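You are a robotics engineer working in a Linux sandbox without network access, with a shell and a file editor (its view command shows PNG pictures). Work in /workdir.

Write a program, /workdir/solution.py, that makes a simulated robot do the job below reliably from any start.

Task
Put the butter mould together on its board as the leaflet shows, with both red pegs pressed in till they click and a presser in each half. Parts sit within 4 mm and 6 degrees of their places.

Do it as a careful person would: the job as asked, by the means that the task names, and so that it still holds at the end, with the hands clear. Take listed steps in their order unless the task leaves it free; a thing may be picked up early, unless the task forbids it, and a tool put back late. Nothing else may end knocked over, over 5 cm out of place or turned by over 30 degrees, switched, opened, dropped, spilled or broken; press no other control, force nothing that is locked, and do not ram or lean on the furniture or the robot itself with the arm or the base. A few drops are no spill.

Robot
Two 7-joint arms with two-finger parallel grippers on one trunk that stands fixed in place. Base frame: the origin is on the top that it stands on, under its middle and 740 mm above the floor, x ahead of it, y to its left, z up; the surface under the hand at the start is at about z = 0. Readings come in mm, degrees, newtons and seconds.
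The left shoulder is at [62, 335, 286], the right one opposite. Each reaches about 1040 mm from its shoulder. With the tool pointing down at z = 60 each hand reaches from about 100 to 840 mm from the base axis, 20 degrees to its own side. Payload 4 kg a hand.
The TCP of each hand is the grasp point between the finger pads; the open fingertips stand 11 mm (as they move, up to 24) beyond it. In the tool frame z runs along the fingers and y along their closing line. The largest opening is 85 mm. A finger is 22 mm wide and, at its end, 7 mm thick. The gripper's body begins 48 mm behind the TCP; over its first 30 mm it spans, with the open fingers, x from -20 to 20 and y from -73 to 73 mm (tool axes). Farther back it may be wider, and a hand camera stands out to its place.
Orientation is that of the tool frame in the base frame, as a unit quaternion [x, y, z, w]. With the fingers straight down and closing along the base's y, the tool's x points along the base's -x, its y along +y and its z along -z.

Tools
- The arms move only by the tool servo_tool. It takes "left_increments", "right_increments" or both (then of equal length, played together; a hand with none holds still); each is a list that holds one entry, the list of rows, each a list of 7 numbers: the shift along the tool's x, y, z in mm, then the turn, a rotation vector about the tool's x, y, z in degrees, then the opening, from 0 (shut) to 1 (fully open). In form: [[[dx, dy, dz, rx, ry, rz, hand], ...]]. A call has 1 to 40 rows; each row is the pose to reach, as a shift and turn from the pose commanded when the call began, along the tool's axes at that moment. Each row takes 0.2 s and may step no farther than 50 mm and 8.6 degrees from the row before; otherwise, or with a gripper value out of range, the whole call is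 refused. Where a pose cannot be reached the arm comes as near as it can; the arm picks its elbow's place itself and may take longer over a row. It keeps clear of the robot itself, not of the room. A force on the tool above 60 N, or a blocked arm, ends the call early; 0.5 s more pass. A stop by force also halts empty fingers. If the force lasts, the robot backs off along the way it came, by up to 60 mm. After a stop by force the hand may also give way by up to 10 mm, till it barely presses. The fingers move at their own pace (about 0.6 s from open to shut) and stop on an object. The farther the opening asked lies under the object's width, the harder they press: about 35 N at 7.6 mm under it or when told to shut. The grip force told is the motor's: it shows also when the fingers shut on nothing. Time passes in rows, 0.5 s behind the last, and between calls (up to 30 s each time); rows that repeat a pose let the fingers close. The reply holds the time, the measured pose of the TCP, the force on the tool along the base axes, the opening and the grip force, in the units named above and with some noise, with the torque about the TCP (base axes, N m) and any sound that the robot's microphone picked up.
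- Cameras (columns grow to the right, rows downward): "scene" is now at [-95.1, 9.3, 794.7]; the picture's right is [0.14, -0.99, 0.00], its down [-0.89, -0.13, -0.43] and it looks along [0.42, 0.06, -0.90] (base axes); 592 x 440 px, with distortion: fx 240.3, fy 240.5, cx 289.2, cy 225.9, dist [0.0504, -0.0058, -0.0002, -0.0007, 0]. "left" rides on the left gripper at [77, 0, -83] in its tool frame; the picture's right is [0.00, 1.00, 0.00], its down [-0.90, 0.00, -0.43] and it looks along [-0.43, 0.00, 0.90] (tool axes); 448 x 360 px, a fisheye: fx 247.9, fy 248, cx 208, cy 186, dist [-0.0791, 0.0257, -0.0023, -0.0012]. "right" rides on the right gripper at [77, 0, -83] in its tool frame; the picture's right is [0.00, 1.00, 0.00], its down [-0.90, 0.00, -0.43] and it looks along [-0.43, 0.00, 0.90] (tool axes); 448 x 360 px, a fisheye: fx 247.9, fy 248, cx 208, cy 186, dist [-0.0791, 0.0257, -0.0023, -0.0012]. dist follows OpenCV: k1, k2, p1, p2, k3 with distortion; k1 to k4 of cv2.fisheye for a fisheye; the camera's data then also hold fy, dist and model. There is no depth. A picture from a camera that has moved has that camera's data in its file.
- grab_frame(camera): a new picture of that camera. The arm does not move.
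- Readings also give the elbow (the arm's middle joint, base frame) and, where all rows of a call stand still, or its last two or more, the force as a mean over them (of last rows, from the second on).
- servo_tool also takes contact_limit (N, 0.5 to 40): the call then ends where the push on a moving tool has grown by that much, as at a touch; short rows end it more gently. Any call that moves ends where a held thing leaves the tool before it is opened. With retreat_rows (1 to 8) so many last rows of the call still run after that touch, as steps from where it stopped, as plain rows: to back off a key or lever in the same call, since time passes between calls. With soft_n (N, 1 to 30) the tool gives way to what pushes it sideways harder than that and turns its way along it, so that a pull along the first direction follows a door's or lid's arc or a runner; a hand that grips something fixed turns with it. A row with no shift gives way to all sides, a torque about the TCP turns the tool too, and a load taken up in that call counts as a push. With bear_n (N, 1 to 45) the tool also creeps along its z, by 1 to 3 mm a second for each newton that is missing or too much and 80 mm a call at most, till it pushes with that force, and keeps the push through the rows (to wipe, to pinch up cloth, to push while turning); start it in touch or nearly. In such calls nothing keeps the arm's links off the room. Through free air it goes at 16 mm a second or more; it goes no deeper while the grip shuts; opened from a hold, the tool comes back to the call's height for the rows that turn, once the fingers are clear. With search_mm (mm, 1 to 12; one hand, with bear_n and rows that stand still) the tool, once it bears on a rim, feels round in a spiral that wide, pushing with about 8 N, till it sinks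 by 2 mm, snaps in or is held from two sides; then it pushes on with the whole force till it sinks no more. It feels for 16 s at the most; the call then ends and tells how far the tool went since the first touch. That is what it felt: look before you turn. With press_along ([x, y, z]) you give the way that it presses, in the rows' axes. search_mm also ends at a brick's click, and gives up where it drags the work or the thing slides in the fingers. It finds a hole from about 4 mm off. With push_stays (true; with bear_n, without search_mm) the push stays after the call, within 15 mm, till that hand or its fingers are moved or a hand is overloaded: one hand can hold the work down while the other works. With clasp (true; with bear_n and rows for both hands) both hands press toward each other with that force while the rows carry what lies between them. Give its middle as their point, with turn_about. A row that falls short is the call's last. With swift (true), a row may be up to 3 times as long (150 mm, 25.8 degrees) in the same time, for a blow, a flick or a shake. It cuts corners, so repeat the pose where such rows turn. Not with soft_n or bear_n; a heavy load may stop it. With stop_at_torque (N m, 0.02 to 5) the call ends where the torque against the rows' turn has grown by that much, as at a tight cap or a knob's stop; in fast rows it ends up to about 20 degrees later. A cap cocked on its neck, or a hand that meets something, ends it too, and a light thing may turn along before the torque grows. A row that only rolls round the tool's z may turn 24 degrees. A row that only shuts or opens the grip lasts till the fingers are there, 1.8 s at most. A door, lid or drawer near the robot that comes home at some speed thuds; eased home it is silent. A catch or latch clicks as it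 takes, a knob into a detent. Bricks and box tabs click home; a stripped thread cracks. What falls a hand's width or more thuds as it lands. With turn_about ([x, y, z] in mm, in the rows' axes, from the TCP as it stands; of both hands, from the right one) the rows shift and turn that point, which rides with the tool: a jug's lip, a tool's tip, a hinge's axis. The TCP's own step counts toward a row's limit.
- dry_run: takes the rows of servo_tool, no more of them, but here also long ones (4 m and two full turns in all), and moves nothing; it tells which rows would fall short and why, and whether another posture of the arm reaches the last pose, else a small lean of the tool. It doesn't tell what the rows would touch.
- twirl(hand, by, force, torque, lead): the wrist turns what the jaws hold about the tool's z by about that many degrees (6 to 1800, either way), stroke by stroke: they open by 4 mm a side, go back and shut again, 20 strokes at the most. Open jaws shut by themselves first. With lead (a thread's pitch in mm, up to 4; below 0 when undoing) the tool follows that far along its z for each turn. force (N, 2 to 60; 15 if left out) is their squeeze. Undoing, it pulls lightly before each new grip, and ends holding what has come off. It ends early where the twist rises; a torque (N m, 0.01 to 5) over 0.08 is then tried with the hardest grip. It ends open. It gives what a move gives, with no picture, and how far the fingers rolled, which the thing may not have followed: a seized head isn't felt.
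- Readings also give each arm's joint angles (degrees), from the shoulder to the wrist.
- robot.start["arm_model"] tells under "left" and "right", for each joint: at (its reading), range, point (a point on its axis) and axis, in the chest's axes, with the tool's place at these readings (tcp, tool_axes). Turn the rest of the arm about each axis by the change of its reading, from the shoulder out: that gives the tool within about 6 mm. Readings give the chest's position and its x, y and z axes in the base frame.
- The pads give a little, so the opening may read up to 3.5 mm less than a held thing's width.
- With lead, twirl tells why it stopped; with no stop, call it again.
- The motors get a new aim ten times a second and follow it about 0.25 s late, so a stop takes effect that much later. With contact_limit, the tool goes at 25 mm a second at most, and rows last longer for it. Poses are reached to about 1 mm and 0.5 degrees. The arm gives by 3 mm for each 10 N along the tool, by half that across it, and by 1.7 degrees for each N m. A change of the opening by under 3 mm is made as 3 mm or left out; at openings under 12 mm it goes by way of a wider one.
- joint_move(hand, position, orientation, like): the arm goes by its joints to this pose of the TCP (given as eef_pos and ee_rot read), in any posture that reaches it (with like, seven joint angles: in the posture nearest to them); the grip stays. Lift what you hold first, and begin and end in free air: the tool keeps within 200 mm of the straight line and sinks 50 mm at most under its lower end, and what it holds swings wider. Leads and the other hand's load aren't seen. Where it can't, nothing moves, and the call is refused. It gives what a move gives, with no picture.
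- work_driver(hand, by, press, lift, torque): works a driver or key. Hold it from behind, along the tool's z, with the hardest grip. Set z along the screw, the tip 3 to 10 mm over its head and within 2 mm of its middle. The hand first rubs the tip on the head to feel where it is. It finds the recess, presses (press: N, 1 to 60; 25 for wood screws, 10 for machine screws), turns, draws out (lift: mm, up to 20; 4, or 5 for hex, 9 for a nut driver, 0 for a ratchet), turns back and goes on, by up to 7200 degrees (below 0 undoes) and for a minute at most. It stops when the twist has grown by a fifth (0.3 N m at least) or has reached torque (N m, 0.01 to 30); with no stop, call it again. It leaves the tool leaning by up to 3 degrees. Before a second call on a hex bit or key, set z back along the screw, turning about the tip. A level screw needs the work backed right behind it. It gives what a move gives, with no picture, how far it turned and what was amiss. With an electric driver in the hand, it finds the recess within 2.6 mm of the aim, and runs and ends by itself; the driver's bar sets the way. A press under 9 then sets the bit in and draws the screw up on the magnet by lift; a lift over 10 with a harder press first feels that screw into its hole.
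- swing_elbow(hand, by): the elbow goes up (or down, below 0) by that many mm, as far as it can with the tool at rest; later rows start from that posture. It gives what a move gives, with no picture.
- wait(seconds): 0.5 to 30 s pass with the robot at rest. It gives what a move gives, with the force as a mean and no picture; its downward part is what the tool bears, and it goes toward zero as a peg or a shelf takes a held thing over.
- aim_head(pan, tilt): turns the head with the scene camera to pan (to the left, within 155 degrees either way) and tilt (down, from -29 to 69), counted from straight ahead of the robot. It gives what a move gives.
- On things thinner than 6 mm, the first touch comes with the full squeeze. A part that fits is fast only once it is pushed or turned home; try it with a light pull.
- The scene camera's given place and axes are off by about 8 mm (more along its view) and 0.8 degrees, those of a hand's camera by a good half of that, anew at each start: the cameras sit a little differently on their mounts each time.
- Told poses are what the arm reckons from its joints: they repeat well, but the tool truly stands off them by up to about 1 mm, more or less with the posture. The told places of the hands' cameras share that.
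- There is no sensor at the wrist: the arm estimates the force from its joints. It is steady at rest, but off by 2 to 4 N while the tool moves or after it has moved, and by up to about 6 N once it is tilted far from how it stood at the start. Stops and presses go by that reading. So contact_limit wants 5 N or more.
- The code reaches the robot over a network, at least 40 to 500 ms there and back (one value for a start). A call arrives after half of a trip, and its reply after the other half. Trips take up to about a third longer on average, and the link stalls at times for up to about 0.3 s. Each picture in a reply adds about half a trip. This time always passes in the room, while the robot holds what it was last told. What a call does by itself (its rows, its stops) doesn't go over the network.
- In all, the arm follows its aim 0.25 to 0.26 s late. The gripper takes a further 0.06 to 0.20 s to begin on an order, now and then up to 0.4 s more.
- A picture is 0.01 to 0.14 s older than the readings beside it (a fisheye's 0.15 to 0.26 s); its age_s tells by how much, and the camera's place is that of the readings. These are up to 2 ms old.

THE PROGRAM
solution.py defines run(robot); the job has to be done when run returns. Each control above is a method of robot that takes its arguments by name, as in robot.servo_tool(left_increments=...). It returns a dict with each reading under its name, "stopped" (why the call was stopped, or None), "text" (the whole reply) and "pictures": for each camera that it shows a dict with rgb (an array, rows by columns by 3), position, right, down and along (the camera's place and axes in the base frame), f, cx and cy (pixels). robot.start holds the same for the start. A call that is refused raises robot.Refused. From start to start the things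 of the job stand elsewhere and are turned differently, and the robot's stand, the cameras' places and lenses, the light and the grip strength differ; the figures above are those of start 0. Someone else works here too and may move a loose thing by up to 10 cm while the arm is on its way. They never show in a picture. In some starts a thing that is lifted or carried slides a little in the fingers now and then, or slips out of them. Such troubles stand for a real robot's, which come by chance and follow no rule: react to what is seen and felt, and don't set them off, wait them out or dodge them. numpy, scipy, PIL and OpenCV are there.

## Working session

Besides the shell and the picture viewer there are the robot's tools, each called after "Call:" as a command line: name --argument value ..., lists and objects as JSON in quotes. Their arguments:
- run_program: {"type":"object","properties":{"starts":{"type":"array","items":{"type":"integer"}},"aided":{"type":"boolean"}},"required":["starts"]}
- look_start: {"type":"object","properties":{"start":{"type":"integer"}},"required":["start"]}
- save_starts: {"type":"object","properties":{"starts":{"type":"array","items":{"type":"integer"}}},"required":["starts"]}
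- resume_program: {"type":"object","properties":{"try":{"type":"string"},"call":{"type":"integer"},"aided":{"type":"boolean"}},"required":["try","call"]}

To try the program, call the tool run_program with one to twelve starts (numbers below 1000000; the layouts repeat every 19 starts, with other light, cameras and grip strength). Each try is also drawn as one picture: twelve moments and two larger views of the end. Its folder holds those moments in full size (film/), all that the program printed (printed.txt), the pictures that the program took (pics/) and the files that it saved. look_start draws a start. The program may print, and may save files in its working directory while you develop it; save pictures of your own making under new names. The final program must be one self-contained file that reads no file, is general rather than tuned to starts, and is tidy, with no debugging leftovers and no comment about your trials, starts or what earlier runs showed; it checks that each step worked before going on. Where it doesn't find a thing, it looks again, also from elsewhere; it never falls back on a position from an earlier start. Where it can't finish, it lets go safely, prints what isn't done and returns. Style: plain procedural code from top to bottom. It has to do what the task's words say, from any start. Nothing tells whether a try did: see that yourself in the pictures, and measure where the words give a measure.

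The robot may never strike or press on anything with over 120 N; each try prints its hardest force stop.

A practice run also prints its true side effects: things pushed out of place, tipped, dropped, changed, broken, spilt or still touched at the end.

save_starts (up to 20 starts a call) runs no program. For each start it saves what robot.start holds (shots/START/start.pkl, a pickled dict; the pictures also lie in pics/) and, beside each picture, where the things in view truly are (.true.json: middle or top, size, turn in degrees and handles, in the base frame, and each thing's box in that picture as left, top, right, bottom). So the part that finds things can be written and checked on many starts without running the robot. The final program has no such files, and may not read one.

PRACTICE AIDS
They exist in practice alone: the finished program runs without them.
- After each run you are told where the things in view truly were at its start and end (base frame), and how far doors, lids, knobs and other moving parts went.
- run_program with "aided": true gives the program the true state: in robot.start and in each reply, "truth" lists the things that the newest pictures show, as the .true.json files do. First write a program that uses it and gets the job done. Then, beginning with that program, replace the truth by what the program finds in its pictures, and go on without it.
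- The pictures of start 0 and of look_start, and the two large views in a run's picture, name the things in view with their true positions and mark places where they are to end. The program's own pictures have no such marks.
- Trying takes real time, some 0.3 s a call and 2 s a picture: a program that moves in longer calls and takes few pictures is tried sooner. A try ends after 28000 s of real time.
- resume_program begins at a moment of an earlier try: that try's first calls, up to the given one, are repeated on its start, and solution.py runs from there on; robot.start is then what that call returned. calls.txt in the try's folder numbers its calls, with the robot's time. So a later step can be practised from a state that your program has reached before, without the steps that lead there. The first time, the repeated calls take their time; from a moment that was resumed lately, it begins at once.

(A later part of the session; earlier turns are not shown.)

```bash
cd /workdir; cat src/d_zfind.py src/e_arms.py; cat dev/ed.py
```

```text
# ---------------------------------------------------------------- finding things
# A colour is a tint (brightness, red over green, green over blue, as logarithms less the table's)
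# with the lower triangle of the matrix that spreads it.

COLOURS = {
    "table": [((0.0, 0.0, 0.0), (0.28, -0.022, 0.021, -0.016, 0.008, 0.014))],
    "pine": [((-0.1, 0.13, 0.15), (0.22, -0.036, 0.026, -0.024, 0.013, 0.026))],
    "light": [((0.14, 0.03, 0.1), (0.24, -0.042, 0.028, -0.036, 0.027, 0.022)),
              ((-0.55, 0.13, 0.18), (0.3, -0.03, 0.03, -0.037, 0.028, 0.04))],
    "dark": [((-0.27, 0.17, 0.02), (0.27, -0.068, 0.056, -0.06, 0.06, 0.03)),
             ((-0.86, 0.26, 0.22), (0.38, -0.047, 0.094, -0.074, 0.092, 0.049)),
             ((-1.45, 0.45, 0.43), (0.28, -0.031, 0.073, 0.017, 0.103, 0.09))],
    "brown": [((-0.68, 0.2, 0.18), (0.43, -0.036, 0.03, -0.028, 0.025, 0.038))],
    "red": [((-0.34, 0.62, -0.01), (0.35, -0.112, 0.13, -0.082, 0.016, 0.06))],
    "glaze": [((-0.77, 0.36, 0.24), (0.28, -0.052, 0.053, -0.091, 0.099, 0.05)),
              ((0.15, -0.1, -0.08), (0.3, -0.015, 0.02, -0.041, 0.01, 0.021))],
    "paper": [((0.36, -0.13, -0.15), (0.22, -0.018, 0.028, -0.012, 0.012, 0.02))],
}


def add_clues(view, table_colour):
    """Gives a view how likely each pixel is to show each colour, and the direction of its edges."""
    tint, densities = view["tint"] - np.float32(table_colour), {}
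    for name, parts in COLOURS.items():
        densities[name] = 0
        for mean, triangle in parts:
            spread = np.zeros((3, 3), np.float32)
            spread[np.tril_indices(3)] = triangle
            off = tint - np.float32(mean)
            off[view["clipped"][..., 0] & (off[..., 1] < 0), 1] = 0  # clipped red may be any redder
            square = ((off @ np.linalg.inv(spread).T) ** 2).sum(2)
            densities[name] += (1 + square / 10) ** -6.5 / (16 * spread.diagonal().prod() * len(parts))
    rivals = densities["table"] + 0.1 * sum(densities.values()) + 0.3
    view["likely"] = {name: density / (density + rivals) for name, density in densities.items()}
    for name in ("light", "pine", "paper"):  # a washed-out pixel speaks against no pale colour
        view["likely"][name] = np.maximum(view["likely"][name], np.float32(0.5) * view["clipped"][..., 1])
    smooth = cv2.GaussianBlur(view["signal"], (0, 0), 0.8)
    gx, gy = [cv2.Sobel(smooth, -1, *order) / (8 * smooth[..., :1] + 200) for order in ((1, 0), (0, 1))]
    xx, yy, xy = (gx * gx).sum(2), (gy * gy).sum(2), (gx * gy).sum(2)
    view["edges"] = cv2.GaussianBlur(np.dstack([yy - xx, -2 * xy]) / (xx + yy + 0.03 ** 2)[..., None], (0, 0), 1.5)
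    return view


def posed(poses, points, origin=1.0):
    return np.einsum("nij,mj->nmi", poses[:, :3, :3], points) + origin * poses[:, None, :3, 3]


def sighted(view, depth, points):
    """The pixels of these points, and how much the view tells about each: nothing where it is hidden."""
    pixels, reach = project(view, points), np.linalg.norm(points - view["T"][:3, 3], axis=-1)
    return pixels, (lookup(depth, pixels) > reach - 4) * np.minimum(450 / reach, 1.5) ** 2


def colour_score(wood, points, views, depths):
    """For each row of points, how well the views show the colour there (0 to 1)."""
    total, amount = 0.0, 0.06 * points.shape[1]
    for view, depth in zip(views, depths):
        pixels, weight = sighted(view, depth, points)
        total, amount = total + (weight * lookup(view["likely"][wood], pixels)).sum(1), amount + weight.sum(1)
    return total / amount


def edge_score(form, poses, views, depths):
    """For each pose, how well the views show edges along the shape's (about 0 to 1)."""
    keep = np.flatnonzero(form["crease"] | (np.arange(len(form["crease"])) % 3 == 0))
    keep = np.random.default_rng(0).permutation(keep)[:90]
    points, along = posed(poses, form["points"][keep]), posed(poses, form["along"][keep], 0)
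    total, amount = 0.0, 4.0
    for view, depth in zip(views, depths):
        to_eye = np.einsum("nji,nj->ni", poses[:, :3, :3], view["T"][:3, 3] - poses[:, :3, 3])[:, None] - form["points"][keep]
        a, b = (to_eye * form["n1"][keep]).sum(2) > 0, (to_eye * form["n2"][keep]).sum(2) > 0
        pixels, weight = sighted(view, depth, points)
        u, v = np.moveaxis(project(view, points + along) - pixels, 2, 0)
        weight = weight * np.where(a != b, 1.0, 0.4 * (a & form["crease"][keep]))
        field = lookup(view["edges"], pixels)
        fit = (field[..., 0] * (u * u - v * v) + field[..., 1] * 2 * u * v) / (u * u + v * v + 0.01)
        total, amount = total + (weight * fit).sum(1), amount + weight.sum(1)
    return total / amount


def best_poses(form, poses, views, depths, count, spacing):
    """The few poses, well apart, at which the shape's colour and edges suit the views best."""
    for body, kept in ((8, 4000), (40, 1000)):
        score = np.concatenate([colour_score(form["wood"], posed(some, form["body"][:body]), views, depths)
                                for some in np.array_split(poses, len(poses) // 4000 + 1)])
        order = np.argsort(-score)[:kept]
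        poses, score = poses[order], score[order]
    score, best = score + 1.5 * edge_score(form, poses, views, depths), []
    middles = posed(poses, form["middle"][None])[:, 0]
    while len(best) < count and score.max() > 0.3:
        best.append(poses[score.argmax()])
        turned = np.abs(poses[:, :3, 0] @ best[-1][:3, 0]) < 0.95
        apart = np.linalg.norm(middles - middles[score.argmax()], axis=1) > spacing
        score = np.where(apart | (turned & (len(form["boxes"]) > 0)), score, -1)
    return best


def search_level(form, rest, span, cells, views, depths, count):
    """The likeliest poses of a shape that rests so over one of the cells, turned by up to span degrees."""
    if len(cells) > 5000:
        heights = np.percentile(apply(rest, form["body"])[:, 2], (20, 50, 80))
        score = colour_score(form["wood"], cells[:, None] + heights[:, None] * Z, views, depths)
        cells = cells[np.argsort(-score)[:min((score > 0.2).sum(), 1500)]]
    turns = np.array([turn(Z, yaw) @ rest for yaw in np.arange(0, span, max(400 / form["radius"], 3))])
    poses = np.tile(turns, (len(cells), 1, 1))
    poses[:, :3, 3] += np.repeat(cells, len(turns), axis=0)
    return best_poses(form, poses, views, depths, count, 0.2 * form["radius"] + 4) if len(cells) else []


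def ground_map(others):
    """Gives a function for the height of the table, or of the solids on it, under any points."""
    corner, sky = np.array([-400, -1000]), 1e5 * Z
    cells = cells_in((np.eye(4), corner, (1000, 1000)), 2.0)
    rays, heights = unit(cells - sky), np.zeros(len(cells))
    for form, T in others:
        heights = np.maximum(heights, sky[2] + rays[:, 2] * ray_entries(form, T, sky, rays))
    return lambda points: lookup(heights.reshape(1000, 700), (points[..., :2] - corner) / 2)


def search_fallen(form, rests, cells, views, others, count):
    """The likeliest poses of a shape that lies anyhow over one of the cells, on the table or on other things."""
    random, ground, depths = np.random.default_rng(0), ground_map(others), [depth_image(view, others) for view in views]
    alike = [depth_image(view, [solid for solid in others if solid[0]["wood"] == form["wood"]]) for view in views]
    views = [dict(view, likely={form["wood"]: np.minimum(view["likely"][form["wood"]], np.where(depth < FAR, 0.35, 1))})
             for view, depth in zip(views, alike)]
    skin = np.vstack([random.permutation(form["points"])[:60], form["body"][:15]]) - form["middle"]

    def resting(middles, turns, on_top):
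        poses = np.tile(np.eye(4), (len(middles), 1, 1))
        poses[:, :3, :3], poses[:, :2, 3] = turns.as_matrix(), middles[:, :2]
        points = posed(poses, skin)
        poses[:, 2, 3] = (ground(points) * on_top[:, None] - points[..., 2]).max(1)
        return poses @ pose(-form["middle"])

    score = np.max([colour_score(form["wood"], (cells + (ground(cells) + rise)[:, None] * Z)[:, None], views, depths)
                    for rise in (5, 15, 30)], axis=0)
    cells, size = cells[np.argsort(-score)[:int(12 * form["radius"])]], 60000
    middles, on_top = random.choice(cells, size) + random.normal(0, 3, (size, 3)), random.random(size) < 0.75
    rests = Rotation.from_rotvec(random.choice(rests, size), degrees=True)
    leans = Rotation.from_rotvec(random.normal(0, 1, (size, 3)) * random.choice((0, 0, 0.15, 0.5), (size, 1)))
    turns = Rotation.from_rotvec(random.uniform(0, 2 * np.pi, (size, 1)) * Z) * leans * rests
    poses = resting(middles, turns, on_top)
    order = np.argsort(-colour_score(form["wood"], posed(poses, form["body"][:16]), views, depths))[:5000]
    poses, on_top = poses[order], on_top[order]
    rate = lambda poses: colour_score(form["wood"], posed(poses, form["body"]), views, depths) \
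        + 1.5 * edge_score(form, poses, views, depths)
    score = rate(poses)
    for kept, spread in zip(np.geomspace(1000, 150, 40).astype(int), np.geomspace(7, 1.5, 40)):
        order = np.argsort(-score)[:kept]
        poses, on_top, score = poses[order], on_top[order], score[order]
        change = random.normal(0, spread, (kept, 6)) * (random.random((kept, 6)) < 0.45)
        turns = Rotation.from_matrix(poses[:, :3, :3]) * Rotation.from_rotvec(change[:, 3:] / form["girths"])
        tried = resting(posed(poses, form["middle"][None])[:, 0] + change[:, :3], turns, on_top)
        better = rate(tried)
        poses[better > score], score = tried[better > score], np.maximum(better, score)
    best, marks = [], posed(poses, np.array([form["low"], form["high"]]).mean(0) + np.diag(form["high"] - form["low"]) / 2)
    while len(best) < count and score.max() > 0.3:
        best.append(poses[score.argmax()])
        score = np.where(np.abs(marks - marks[score.argmax()])[:, 2 * (not len(form["boxes"])):].max((1, 2)) > 7, score, -1)
    return best


def cells_in(box, step):
    T, low, high = box
    x, y = np.meshgrid(np.arange(low[0], high[0], step), np.arange(low[1], high[1], step))
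    return apply(T, np.column_stack([x.ravel(), y.ravel(), 0 * x.ravel()]))


def find_table(view):
    """The table top as a box whose x points to the wall: the place that holds the most wood, with the least round it."""
    tint = view["tint"] - bare_wood(view, (np.eye(4), (-50, -300), (400, 300)))[1]
    warmth = np.minimum(tint[..., 1] + 0.05, tint[..., 2]) + 0.08 * np.maximum(tint[..., 0], 0)
    votes = np.float32(np.clip((warmth + 0.07) / 0.03, -1, 1) * (view["depth"] == FAR))
    grid, places = cells_in((np.eye(4), (-1400, -1400), (1400, 1400)), 10.0).reshape(280, 280, 3), []
    ahead = (grid[..., 0] > 0) & (np.abs(grid[..., :2]) < TABLE / 2).all(2)
    for yaw in range(-80, 81):
        tally = lookup(votes, project(view, apply(turn(Z, yaw), grid)))
        inner, outer = [cv2.boxFilter(tally, -1, (int(x), int(y)), normalize=False) for x, y in (TABLE / 10, TABLE / 10 + 12)]
        score = (2 * inner - outer)[ahead]
        places.append((score.max(), yaw, grid[ahead][score.argmax()]))
    _, yaw, middle = max(places, key=lambda place: place[0])
    return turn(Z, yaw) @ pose(middle), -TABLE / 2, TABLE / 2


def find_leaflet(views, table):
    """The pose of the leaflet's leaning face: paper just inside its rim, and none just outside."""
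    depths = [depth_image(view, []) for view in views]
    poses = np.array([pose(cell) @ turn(Z, yaw_of(table[0]) - 90 + yaw) @ turn(X, -27) for yaw in range(-30, 31, 3)
                      for cell in cells_in((table[0], (0, -450), (330, 450)), 12.0) + 3 * Z])
    angles = np.radians(np.arange(0, 360, 6))
    rim = np.column_stack([np.cos(angles), 0 * angles, np.sin(angles)])
    rim /= np.abs(rim).max(1, keepdims=True)
    margins = np.resize((10, 18, 45), 60)[:, None] * rim
    for count, kept in ((4, 3000), (1, 1)):
        inner, outer = [colour_score("paper", posed(poses, (rim * (210, 0, 148) + 148 * Z + way * margins)[::count]),
                                     views, depths) for way in (-1, 1)]
        poses = poses[np.argsort(outer - inner)[:kept]]
    return poses[0], (inner - outer).max()

# ---------------------------------------------------------------- kinematics

def arm_at_zero(start, hand):
    """The arm's joint points, axes and tool pose in the base frame with all joints at zero."""
    chest, model = pose(start["chest position"], np.array(start["chest axes"], float).T), start["arm_model"][hand]
    points, axes = apply(chest, model["point"]), unit(np.array(model["axis"], float) @ chest[:3, :3].T)
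    tool = chest @ pose(model["tcp"], Rotation.from_matrix(np.array(model["tool_axes"], float).T).as_matrix())
    for j in range(7):
        back = pose(points[j]) @ turn(axes[j], -model["at"][j]) @ pose(-points[j])
        points[j + 1:], axes[j + 1:], tool = apply(back, points[j + 1:]), axes[j + 1:] @ back[:3, :3].T, back @ tool
    return dict(points=np.vstack([points, tool[:3, 3]]), axes=axes, rotation=tool[:3, :3],
                limits=np.array(model["range"], float), shoulder=np.r_[points[0, :2], points[1, 2]])


def forward(arm, joints):
    """For rows of joint angles: the joints' points with the TCP, their axes, and the tool's poses."""
    joints = np.radians(np.atleast_2d(joints))
    R = np.tile(np.eye(3), (len(joints), 1, 1))
    points, axes = np.tile(arm["points"], (len(joints), 1, 1)), np.empty((len(joints), 7, 3))
    for j in range(7):
        axes[:, j] = R @ arm["axes"][j]
        R = R @ Rotation.from_rotvec(joints[:, j, None] * arm["axes"][j]).as_matrix()
        points[:, j + 1] = points[:, j] + R @ (arm["points"][j + 1] - arm["points"][j])
    tools = np.tile(np.eye(4), (len(joints), 1, 1))
    tools[:, :3, :3], tools[:, :3, 3] = R @ arm["rotation"], points[:, 7]
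    return points, axes, tools


def joint_room(arm, joints):
    return np.minimum(joints - arm["limits"][:, 0], arm["limits"][:, 1] - joints).min(-1)


def follow(arm, joints, T, rounds=5):
    """The joint angles nearest to these that put the tool at T, and whether they do."""
    joints = np.array(np.atleast_2d(joints), float)
    for k in range(rounds + 1):
        points, axes, tools = forward(arm, joints)
        spin = Rotation.from_matrix(T[:3, :3] @ tools[:, :3, :3].transpose(0, 2, 1)).as_rotvec()
        miss = np.hstack([T[:3, 3] - points[:, 7], 200 * spin])
        if k < rounds:
            J = np.concatenate([np.cross(axes, points[:, 7:] - points[:, :7]), 200 * axes], 2)
            step = J @ np.linalg.solve(J.transpose(0, 2, 1) @ J + 25 * np.eye(6), miss[..., None])
            joints += np.degrees(np.clip(step[..., 0], -0.3, 0.3))
    return joints, np.linalg.norm(miss, axis=1) < 1


def postures(arm, T):
    """Joint angles with the elbow up that put the tool at T, with their costs."""
    heights = arm["points"][:, 2]
    upper, fore = heights[3] - heights[1], heights[5] - heights[3]
    to_wrist = T[:3, 3] - T[:3, 2] * (heights[7] - heights[5]) - arm["shoulder"]
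    span, way = np.linalg.norm(to_wrist), unit(to_wrist)
    bend = (span ** 2 - upper ** 2 - fore ** 2) / (2 * upper * fore)
    if not -0.83 < bend < 0.97:
        return np.zeros((0, 7)), np.zeros(0)
    swivel, up = np.radians([0, -12, 12, -25, 25, -40, 40])[:, None], unit(Z - way * way[2])
    along = (span ** 2 + upper ** 2 - fore ** 2) / (2 * span)
    elbow = way * along + np.sqrt(upper ** 2 - along ** 2) * (np.cos(swivel) * up + np.sin(swivel) * np.cross(way, up))
    hinge = unit(np.cross(elbow, to_wrist))
    links = [np.stack([np.cross(hinge, z), hinge, z], 2) for z in (unit(elbow), unit(to_wrist - elbow))]
    shoulder, wrist = euler_zyz(links[0]), euler_zyz(links[1].transpose(0, 2, 1) @ T[:3, :3] @ arm["rotation"].T)
    backward = np.abs(shoulder[:, 2]) > 90
    shoulder[backward] = shoulder[backward] * (1, -1, 1) + (180, 0, 180)
    joints = np.column_stack([shoulder, np.full(len(wrist), np.degrees(np.arccos(bend))), wrist])
    joints, reached = follow(arm, joints * np.sign(arm["axes"].sum(1)), T, 3)
    joints = (joints + 180) % 360 - 180
    room = joint_room(arm, joints)
    cost = 0.3 * np.degrees(np.abs(swivel[:, 0])) + 0.05 * np.abs(joints[:, 4]) + 2 * np.maximum(12 - room, 0)
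    keep = reached & (room > 3) & (np.abs(joints[:, 4]) < 100)
    return joints[keep], cost[keep]


def euler_zyz(R):
    """Turns about z, y and z that make up each rotation."""
    first, last = np.arctan2(R[:, 1, 2], R[:, 0, 2]), np.arctan2(R[:, 2, 1], -R[:, 2, 0])
    return np.degrees(np.column_stack([first, np.arccos(np.clip(R[:, 2, 2], -1, 1)), last]))


# ---------------------------------------------------------------- clearance
# The moving parts of the robot are balls (x, y, z, radius); what they must miss are posed boxes.

def hand_balls(width):
    tip, y = finger_reach(width), width / 2
    finger = [(x, y + 3.5, tip - 3.5, 3.6) for x in (-7.5, 0, 7.5)]
    finger += [(x, y + 6.5, tip - back, 6.8) for x in (-4.5, 4.5) for back in (13, 22, 31, 40)]
    finger += [(x, y + out, tip - back, 9) for x in (-6, 6) for out, back in ((8, 50), (24, 52))]
    finger += [(x, out, z, 13) for x in (-7, 7) for out, z in ((40 + 0.55 * y, tip - 72), (55 + 0.2 * y, tip - 92))]
    body = [(0, 0, -68, 22), (0, 18, -70, 22), (0, -18, -70, 22), (-44, 0, -96, 20), (-44, 0, -112, 20),
            (82, 0, -100, 25), (55, 0, -115, 15), (55, 28, -155, 31), (55, -28, -155, 31),
            (0, 0, -115, 42), (0, 0, -160, 42), (0, 0, -205, 42), (0, 0, -250, 45), (0, 0, -300, 52)]
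    return np.array(finger + [(x, -y, z, r) for x, y, z, r in finger] + body, float)


def part_balls(kind, T):
    """Small balls that outline a part at a pose."""
    points = SHAPES[kind]["points"]
    points = points[::len(points) // 70 + 1]
    return np.column_stack([apply(T, points), np.full(len(points), 2.0)])


def posed_balls(balls, tools):
    """Balls that ride with the tool, at each of its poses: (pose, ball, 4)."""
    tools = np.reshape(tools, (-1, 4, 4))
    centres = np.einsum("nij,mj->nmi", tools[:, :3, :3], balls[:, :3]) + tools[:, None, :3, 3]
    return np.concatenate([centres, np.broadcast_to(balls[:, 3:], centres.shape[:2] + (1,))], 2)


def lowest(balls):
    return (balls[..., 2] - balls[..., 3]).min(1)


def link_balls(points):
    """Balls along the upper arm and the forearm, from rows of joint points."""
    shares = np.linspace(0.2, 1, 5)[:, None]
    centres = np.concatenate([points[:, None, a] + shares * (points[:, None, b] - points[:, None, a])
                              for a, b in ((1, 3), (3, 5))], 1)
    return np.concatenate([centres, np.full(centres.shape[:2] + (1,), 52.0)], 2)


def box_clearance(balls, boxes):
    """For each row of balls the least distance to the boxes (pose, low, high); below 0 inside one."""
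    least = np.full(len(balls), 300.0)
    for T, low, high in boxes:
        beyond = np.abs(apply(inv(T), balls[..., :3]) - (np.add(low, high)) / 2) - np.subtract(high, low) / 2
        distance = np.linalg.norm(np.maximum(beyond, 0), axis=-1) + np.minimum(beyond.max(-1), 0)
        least = np.minimum(least, (distance - balls[..., 3]).min(1))
    return least


def ball_clearance(balls, others):
    apart = np.linalg.norm(balls[:, :, None, :3] - others[:, :3], axis=-1)
    return (apart - balls[:, :, None, 3] - others[:, 3]).min((1, 2))


def solids(job, skip=()):
    """The shapes and poses of the known things that stand on the table or in the mould."""
    return [(SHAPES[thing["kind"]], thing["pose"]) for thing in job["things"] if not any(thing is t for t in skip)]


def column_balls(arm):
    x, y, z = arm["shoulder"]
    return np.array([(x, y, h, 49) for h in range(15, 230, 30)] + [(x, y, z, 66)], float)


MAST = np.array([(0, 0, 20, 50), (-45, 0, 80, 30), (0, 0, 80, 30), (45, 0, 80, 30), (-95, 0, 795, 80)]
                + [(-0.176 * z, 0, z, 30) for z in range(110, 800, 35)], float)


def arm_balls(job, hand, joints):
    points, _, tools = forward(job["arms"][hand], joints)
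    return np.concatenate([link_balls(points), posed_balls(hand_balls(85.0), tools)], 1)


def trunk_balls(job):
    return np.vstack([MAST] + [column_balls(arm) for arm in job["arms"].values()])


def tool_clearance(job, tools, balls, skip=()):
    """How far the balls that ride with the tool stay from everything but the arms' moving links."""
    balls = posed_balls(balls, tools)
    things = [(T, low, high) for form, T in solids(job, skip) for low, high in form["hulls"]]
    return np.min([lowest(balls), box_clearance(balls, things + job["room"]), ball_clearance(balls, trunk_balls(job)) - 10], axis=0)


def link_clearance(job, hand, joints):
    balls = link_balls(forward(job["arms"][hand], joints)[0])
    fixed = np.vstack([MAST, column_balls(job["arms"][other(hand)])])
    return np.minimum(box_clearance(balls, job["room"]) - 5, ball_clearance(balls, fixed) - 10)


def other(hand):
    return HANDS[hand == "left"]


def shifted(T, shift):
    return pose(shift) @ T


def spaced(keys):
    """Joint angles from key to key in steps of a few degrees."""
    path = [keys[0]]
    for a, b in zip(keys, keys[1:]):
        count = int((np.abs(b - a) / (2.5, 2.5, 2.5, 3, 5, 4, 6)).max()) + 1
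        path += list(np.linspace(a, b, count + 1)[1:])


def leg(job, hand, start, goal, balls, partner):
    """A clear path of joint angles: direct, else by way of higher and folded postures. None without one."""
    arm = job["arms"][hand]
    ends = forward(arm, [start, goal])[2]
    for height, radius in ((0, 900), (40, 900), (120, 560), (150, 400), (170, 270), (330, 200)):
        keys = [start]
        for joints, T in zip((start, goal), ends):
            out = (T[:3, 3] - arm["shoulder"]) * (1, 1, 0)
            inward = unit(out) * min(radius - np.linalg.norm(out), 0)
            rise = max(height + ends[:, 2, 3].max() * (radius > 600) + 190 * (radius < 600) - T[2, 3], 0) * (height > 0)
            keys.append(follow(arm, joints, shifted(T, inward + rise * Z), 8)[0][0])
        path = spaced(keys + [goal])
        points, _, tools = forward(arm, path)
        riding = posed_balls(balls, tools)
        low = lowest(riding)
        if joint_room(arm, path[1:]).min() < min(2, joint_room(arm, start)) or low.min() < min(SAFE_HEIGHT, low[0], low[-1]) - 8:
            continue
        clear = np.minimum(tool_clearance(job, tools, balls), link_clearance(job, hand, path))
        if partner is not None:
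            clear = np.minimum(clear, ball_clearance(np.concatenate([riding, link_balls(points)], 1), partner) - 10)
        if clear.min() > min(10, clear[0] - 1, max(clear[-1] - 1, 0)):
            return path
    return None

def sub(f,a,b):
    f='/workdir/'+f; s=open(f).read(); assert s.count(a)==1,(f,a,s.count(a)); open(f,'w').write(s.replace(a,b))
def fn(f,name,new):
    """replace a top-level function"""
    import re
    f='/workdir/'+f; s=open(f).read()
    m=re.search(r'^def '+name+r'\(.*?(?=^\S|\Z)',s[:],re.S|re.M)
    assert m,(f,name)
    # extend over the def line itself
    i=s.index('def '+name+'('); j=i+4
    m=re.search(r'\n\n\n(?=\S)|\n\n(?=# ---)|\Z',s[j:]); j+=m.start()
    rest=s[j:]
    open(f,'w').write(s[:i]+new.strip('\n')+(rest if rest else '\n')) if new.strip() else open(f,'w').write(s[:i]+rest.lstrip('\n'))
```

```bash
cd /workdir; cp -r src dev/src_bak1; awk 'length>120 {print FILENAME":"FNR": "length}' src/*.py | wc -l; awk 'length>120 {print FILENAME":"FNR": "$0}' src/*.py; cat src/[a-z]*_*.py > /tmp/final.py; python3 -m pyflakes /tmp/final.py 2>&1 | head; grep -h "set_in" runs/02*/trace.txt | awk '{print $4}' | sort -n | tr '\n' ' '
```

```text
40
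src/b_shapes.py:72:     return dict(body=tries[np.any(within, axis=0)][:40], points=rows[:, :3], along=rows[:, 3:6], n1=rows[:, 6:9], n2=rows[:, 9:12], crease=rows[:, 12] > 0,
src/b_shapes.py:74:                 radius=np.linalg.norm(high - low) / 2, girths=np.sqrt(((high - low) ** 2).sum() - (high - low) ** 2) / 2, wood=wood)
src/b_shapes.py:112:                   + [block(40, 6, 7, 20, 0, y + s * 9.5) for y in (-52, 0, 52) for s in (-1, 1)], wood="brown", step=3.0),
src/b_shapes.py:119:     [(x, y, 16.0) for x in range(-110, 111, 20) for y in (-62, 62)] + [(x, y, 16.0) for x in (-113, 113) for y in range(-49, 50, 14)])
src/b_shapes.py:128: ENTRY = {"plate": 9.0, "side": 15.0, "end": 56.0, "divider": 41.0, "peg": PEG_SHAFT, "presser": 41.0}  # how deep each goes in
src/b_shapes.py:137:     """The gripper's palm, pads and links, a little too large; its x points back along the tool and its z to the camera."""
src/b_shapes.py:142:     links = [((76.7, 12.7), inner, 7, 20), (elbow, outer, 8.5, 14.5), (outer, inner, 7, 9), (inner, (back + 21, y + 9), 7, 9)]
src/c_vision.py:21:                 signal=rgb @ opposed * np.float32([1, 1.6, 1.6]), tint=np.log(smooth + 8) @ opposed, clipped=smooth > 246)
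src/c_vision.py:115:     return dict(points=points, pixels=pixels, normal=normal, weight=weight, crowded=crowded, swell=(swell * normal).sum(1))
src/c_vision.py:151:     off the prior; the edges may also lie a little inside the shapes, being bevelled. Gives the pose and its quality: the mean of the share of all visible edges that are
src/c_vision.py:164:                 table.append(np.column_stack([motion, edges["swell"], *nearest_edges(view, edges, reach), edges["weight"],
src/c_vision.py:172:             step = np.linalg.solve((motion.T * trust) @ motion + np.diag(stiffness), motion.T @ (trust * offset) - stiffness * drift)
src/d_table.py:66:         return np.concatenate([(on_level(a, rays_of(a, pairs[:, 0])) - on_level(b, rays_of(b, pairs[:, 1])))[:, :2].ravel()
src/d_zfind.py:72:         to_eye = np.einsum("nji,nj->ni", poses[:, :3, :3], view["T"][:3, 3] - poses[:, :3, 3])[:, None] - form["points"][keep]
src/d_zfind.py:158:     best, marks = [], posed(poses, np.array([form["low"], form["high"]]).mean(0) + np.diag(form["high"] - form["low"]) / 2)
src/d_zfind.py:161:         score = np.where(np.abs(marks - marks[score.argmax()])[:, 2 * (not len(form["boxes"])):].max((1, 2)) > 7, score, -1)
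src/d_zfind.py:172:     """The table top as a box whose x points to the wall: the place that holds the most wood, with the least round it."""
src/d_zfind.py:180:         inner, outer = [cv2.boxFilter(tally, -1, (int(x), int(y)), normalize=False) for x, y in (TABLE / 10, TABLE / 10 + 12)]
src/e_arms.py:163:     return np.min([lowest(balls), box_clearance(balls, things + job["room"]), ball_clearance(balls, trunk_balls(job)) - 10], axis=0)
src/e_arms.py:204:         if joint_room(arm, path[1:]).min() < min(2, joint_room(arm, start)) or low.min() < min(SAFE_HEIGHT, low[0], low[-1]) - 8:
src/f_motion.py:126:     stations = [station(job, hand, bearing, 230, 300, roll) for bearing in (0, -40, 40, -75, 80) for roll in (0, -90, 90)]
src/g_survey.py:13:          "end": [(0, 0, 0), (90, 0, 0), (90, 0, 0), (180, 0, 0), (0, 90, 0)], "peg": [(86, 0, 0), (86, 0, 0), (0, 0, 0)],
src/g_survey.py:51:     job["room"] = [(leaflet, (-223, -12, -8), (223, 178, 308)), (table[0], (back - 30, -3000, -500), (2000, 3000, 2000)),
src/g_survey.py:58:     leaflet, quality = fit_pose(alone("leaflet"), job["room"][0][0], views, solids(job), np.array([20, 20, 0.3, 0.1, 0.1, 3]),
src/g_survey.py:109:                if not (T[2, 2] > 0.97 and "red" in (form["wood"], solid[0]["wood"]) and form["wood"] != solid[0]["wood"]))
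src/g_survey.py:147:     gain = lambda spot: interest @ np.exp(-(np.linalg.norm(cells - station(job, *spot, 0, 0)[:3, 3], axis=1) / 300) ** 4)
src/g_survey.py:166:     """Looks from one spot after another, first near the focus. Yields the latest views once both cameras are calibrated."""
src/g_survey.py:262:     fits += [judge(kind, alone(kind), T, views, others, depths, favour=0.03) for T in likely_poses(kind, cells, views, depths, 3)]
src/g_survey.py:264:         if margin > least and sum(fit_pose(alone(kind), T, [view], others, np.full(6, 0.3))[1] > 0.5 for view in views) > 1:
src/h_plan.py:43:     return [grip_at(x * X + tips * Z, turn(Z, spin)[:3, 1], Z, lean, width) for lean in LEANS for x in places for spin in spins]
src/h_plan.py:67:             grips = [grip_at(point - depth * up, closing, up, lean, width, cost - depth) for depth in (12, 9, 6.5, 4.5, 3, 2)]
src/h_plan.py:69:             free = box_clearance(posed_balls(balls, tools), [(T, *hull) for hull in form["hulls"]]).reshape(4, -1).min(0) > 1
src/h_plan.py:101:     """The access to the target that is easiest to come to with this grip, with that target; its cost is infinite without one."""
src/h_plan.py:151:         [delivery(job, hand, kind, targets, grip, [thing])["cost"]] + [50 + second["cost"] for second in beside(grip, seconds[hand])]))
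src/h_plan.py:163:     spots = [(x, y, z, yaw, pitch) for x in (250, 330, 410, 490) for y in (-160, -80, 0, 80, 160) for z in (190, 240, 300, 380)
src/h_plan.py:171:             there = best_posture(job, hand, tool, balls) if lowest(posed_balls(balls, tool))[0] > SAFE_HEIGHT - 10 else None
src/i_work.py:38:         fits += [fit(T, slack) for T in best_poses(SHAPES[kind], np.array(slides), [view], [depth_image(view, others)], 4, 3.0)]
src/i_work.py:92:             glide(job, hand, [shifted(aim, rise * share * up) for share in (0.1, 0.25, 1)], step=max(rise / 5, 5), leeway=30.0)
src/i_work.py:155:     rest = pose(-apply(rest, SHAPES[kind]["middle"]) * (1, 1, 0) - apply(rest, SHAPES[kind]["points"])[:, 2].min() * Z) @ rest
src/i_work.py:214:             glide(job, hand, [shifted(job["aim"][hand], aside)], step=1.0, rest=9, bear_n=force, press_along=down, **options)
python3.13: No module named pyflakes
-5.0 -3.9 -3.6 -3.6 -3.5 -3.2 -3.2 -3.2 -2.9 -2.9 -2.9 -2.8 -2.8 -2.8 -2.7 -2.7 -2.6 -2.4 -2.4 -2.3 -2.2 -2.2 -1.6 -1.5 -1.4 -1.3 -1.2 -1.0 -0.9 -0.9 -0.9 -0.9 -0.9 -0.8 -0.8 -0.8 -0.8 -0.7 -0.7 -0.7 -0.7 -0.6 -0.6 -0.6 -0.6 -0.5 -0.5 -0.5 -0.5 -0.4 -0.4 -0.4 -0.4 -0.4 -0.4 -0.4 -0.3 -0.3 -0.3 -0.3 -0.3 -0.3 -0.3 -0.3 -0.2 -0.2 -0.2 -0.2 -0.2 -0.2 -0.2 -0.2 -0.2 -0.2 -0.2 -0.2 -0.2 -0.1 -0.1 -0.1 -0.1 -0.1 -0.1 -0.0 -0.0 -0.0 -0.0 -0.0 0.0 0.0 0.0 0.0 0.1 0.1 0.1 0.1 0.1 0.1 0.2 0.2 0.2 0.2 0.2 0.2 0.2 0.2 0.2 0.2 0.2 0.2 0.2 0.3 0.3 0.3 0.3 0.3 0.3 0.3 0.3 0.4 0.4 0.4 0.4 0.4 0.4 0.4 0.4 0.4 0.4 0.4 0.4 0.4 0.4 0.4 0.5 0.5 0.5 0.5 0.5 0.5 0.5 0.6 0.6 0.6 0.6 0.6 0.7 0.7 0.7 0.7 0.7 0.7 0.7 0.8 0.8 0.8 0.8 0.8 0.9 0.9 0.9 0.9 0.9 0.9 0.9 0.9 1.0 1.0 1.1 1.1 1.1 1.1 1.2 1.2 1.4 1.4 1.5 1.5 1.7 1.8 1.9 2.1 2.8 3.1 3.4 
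```

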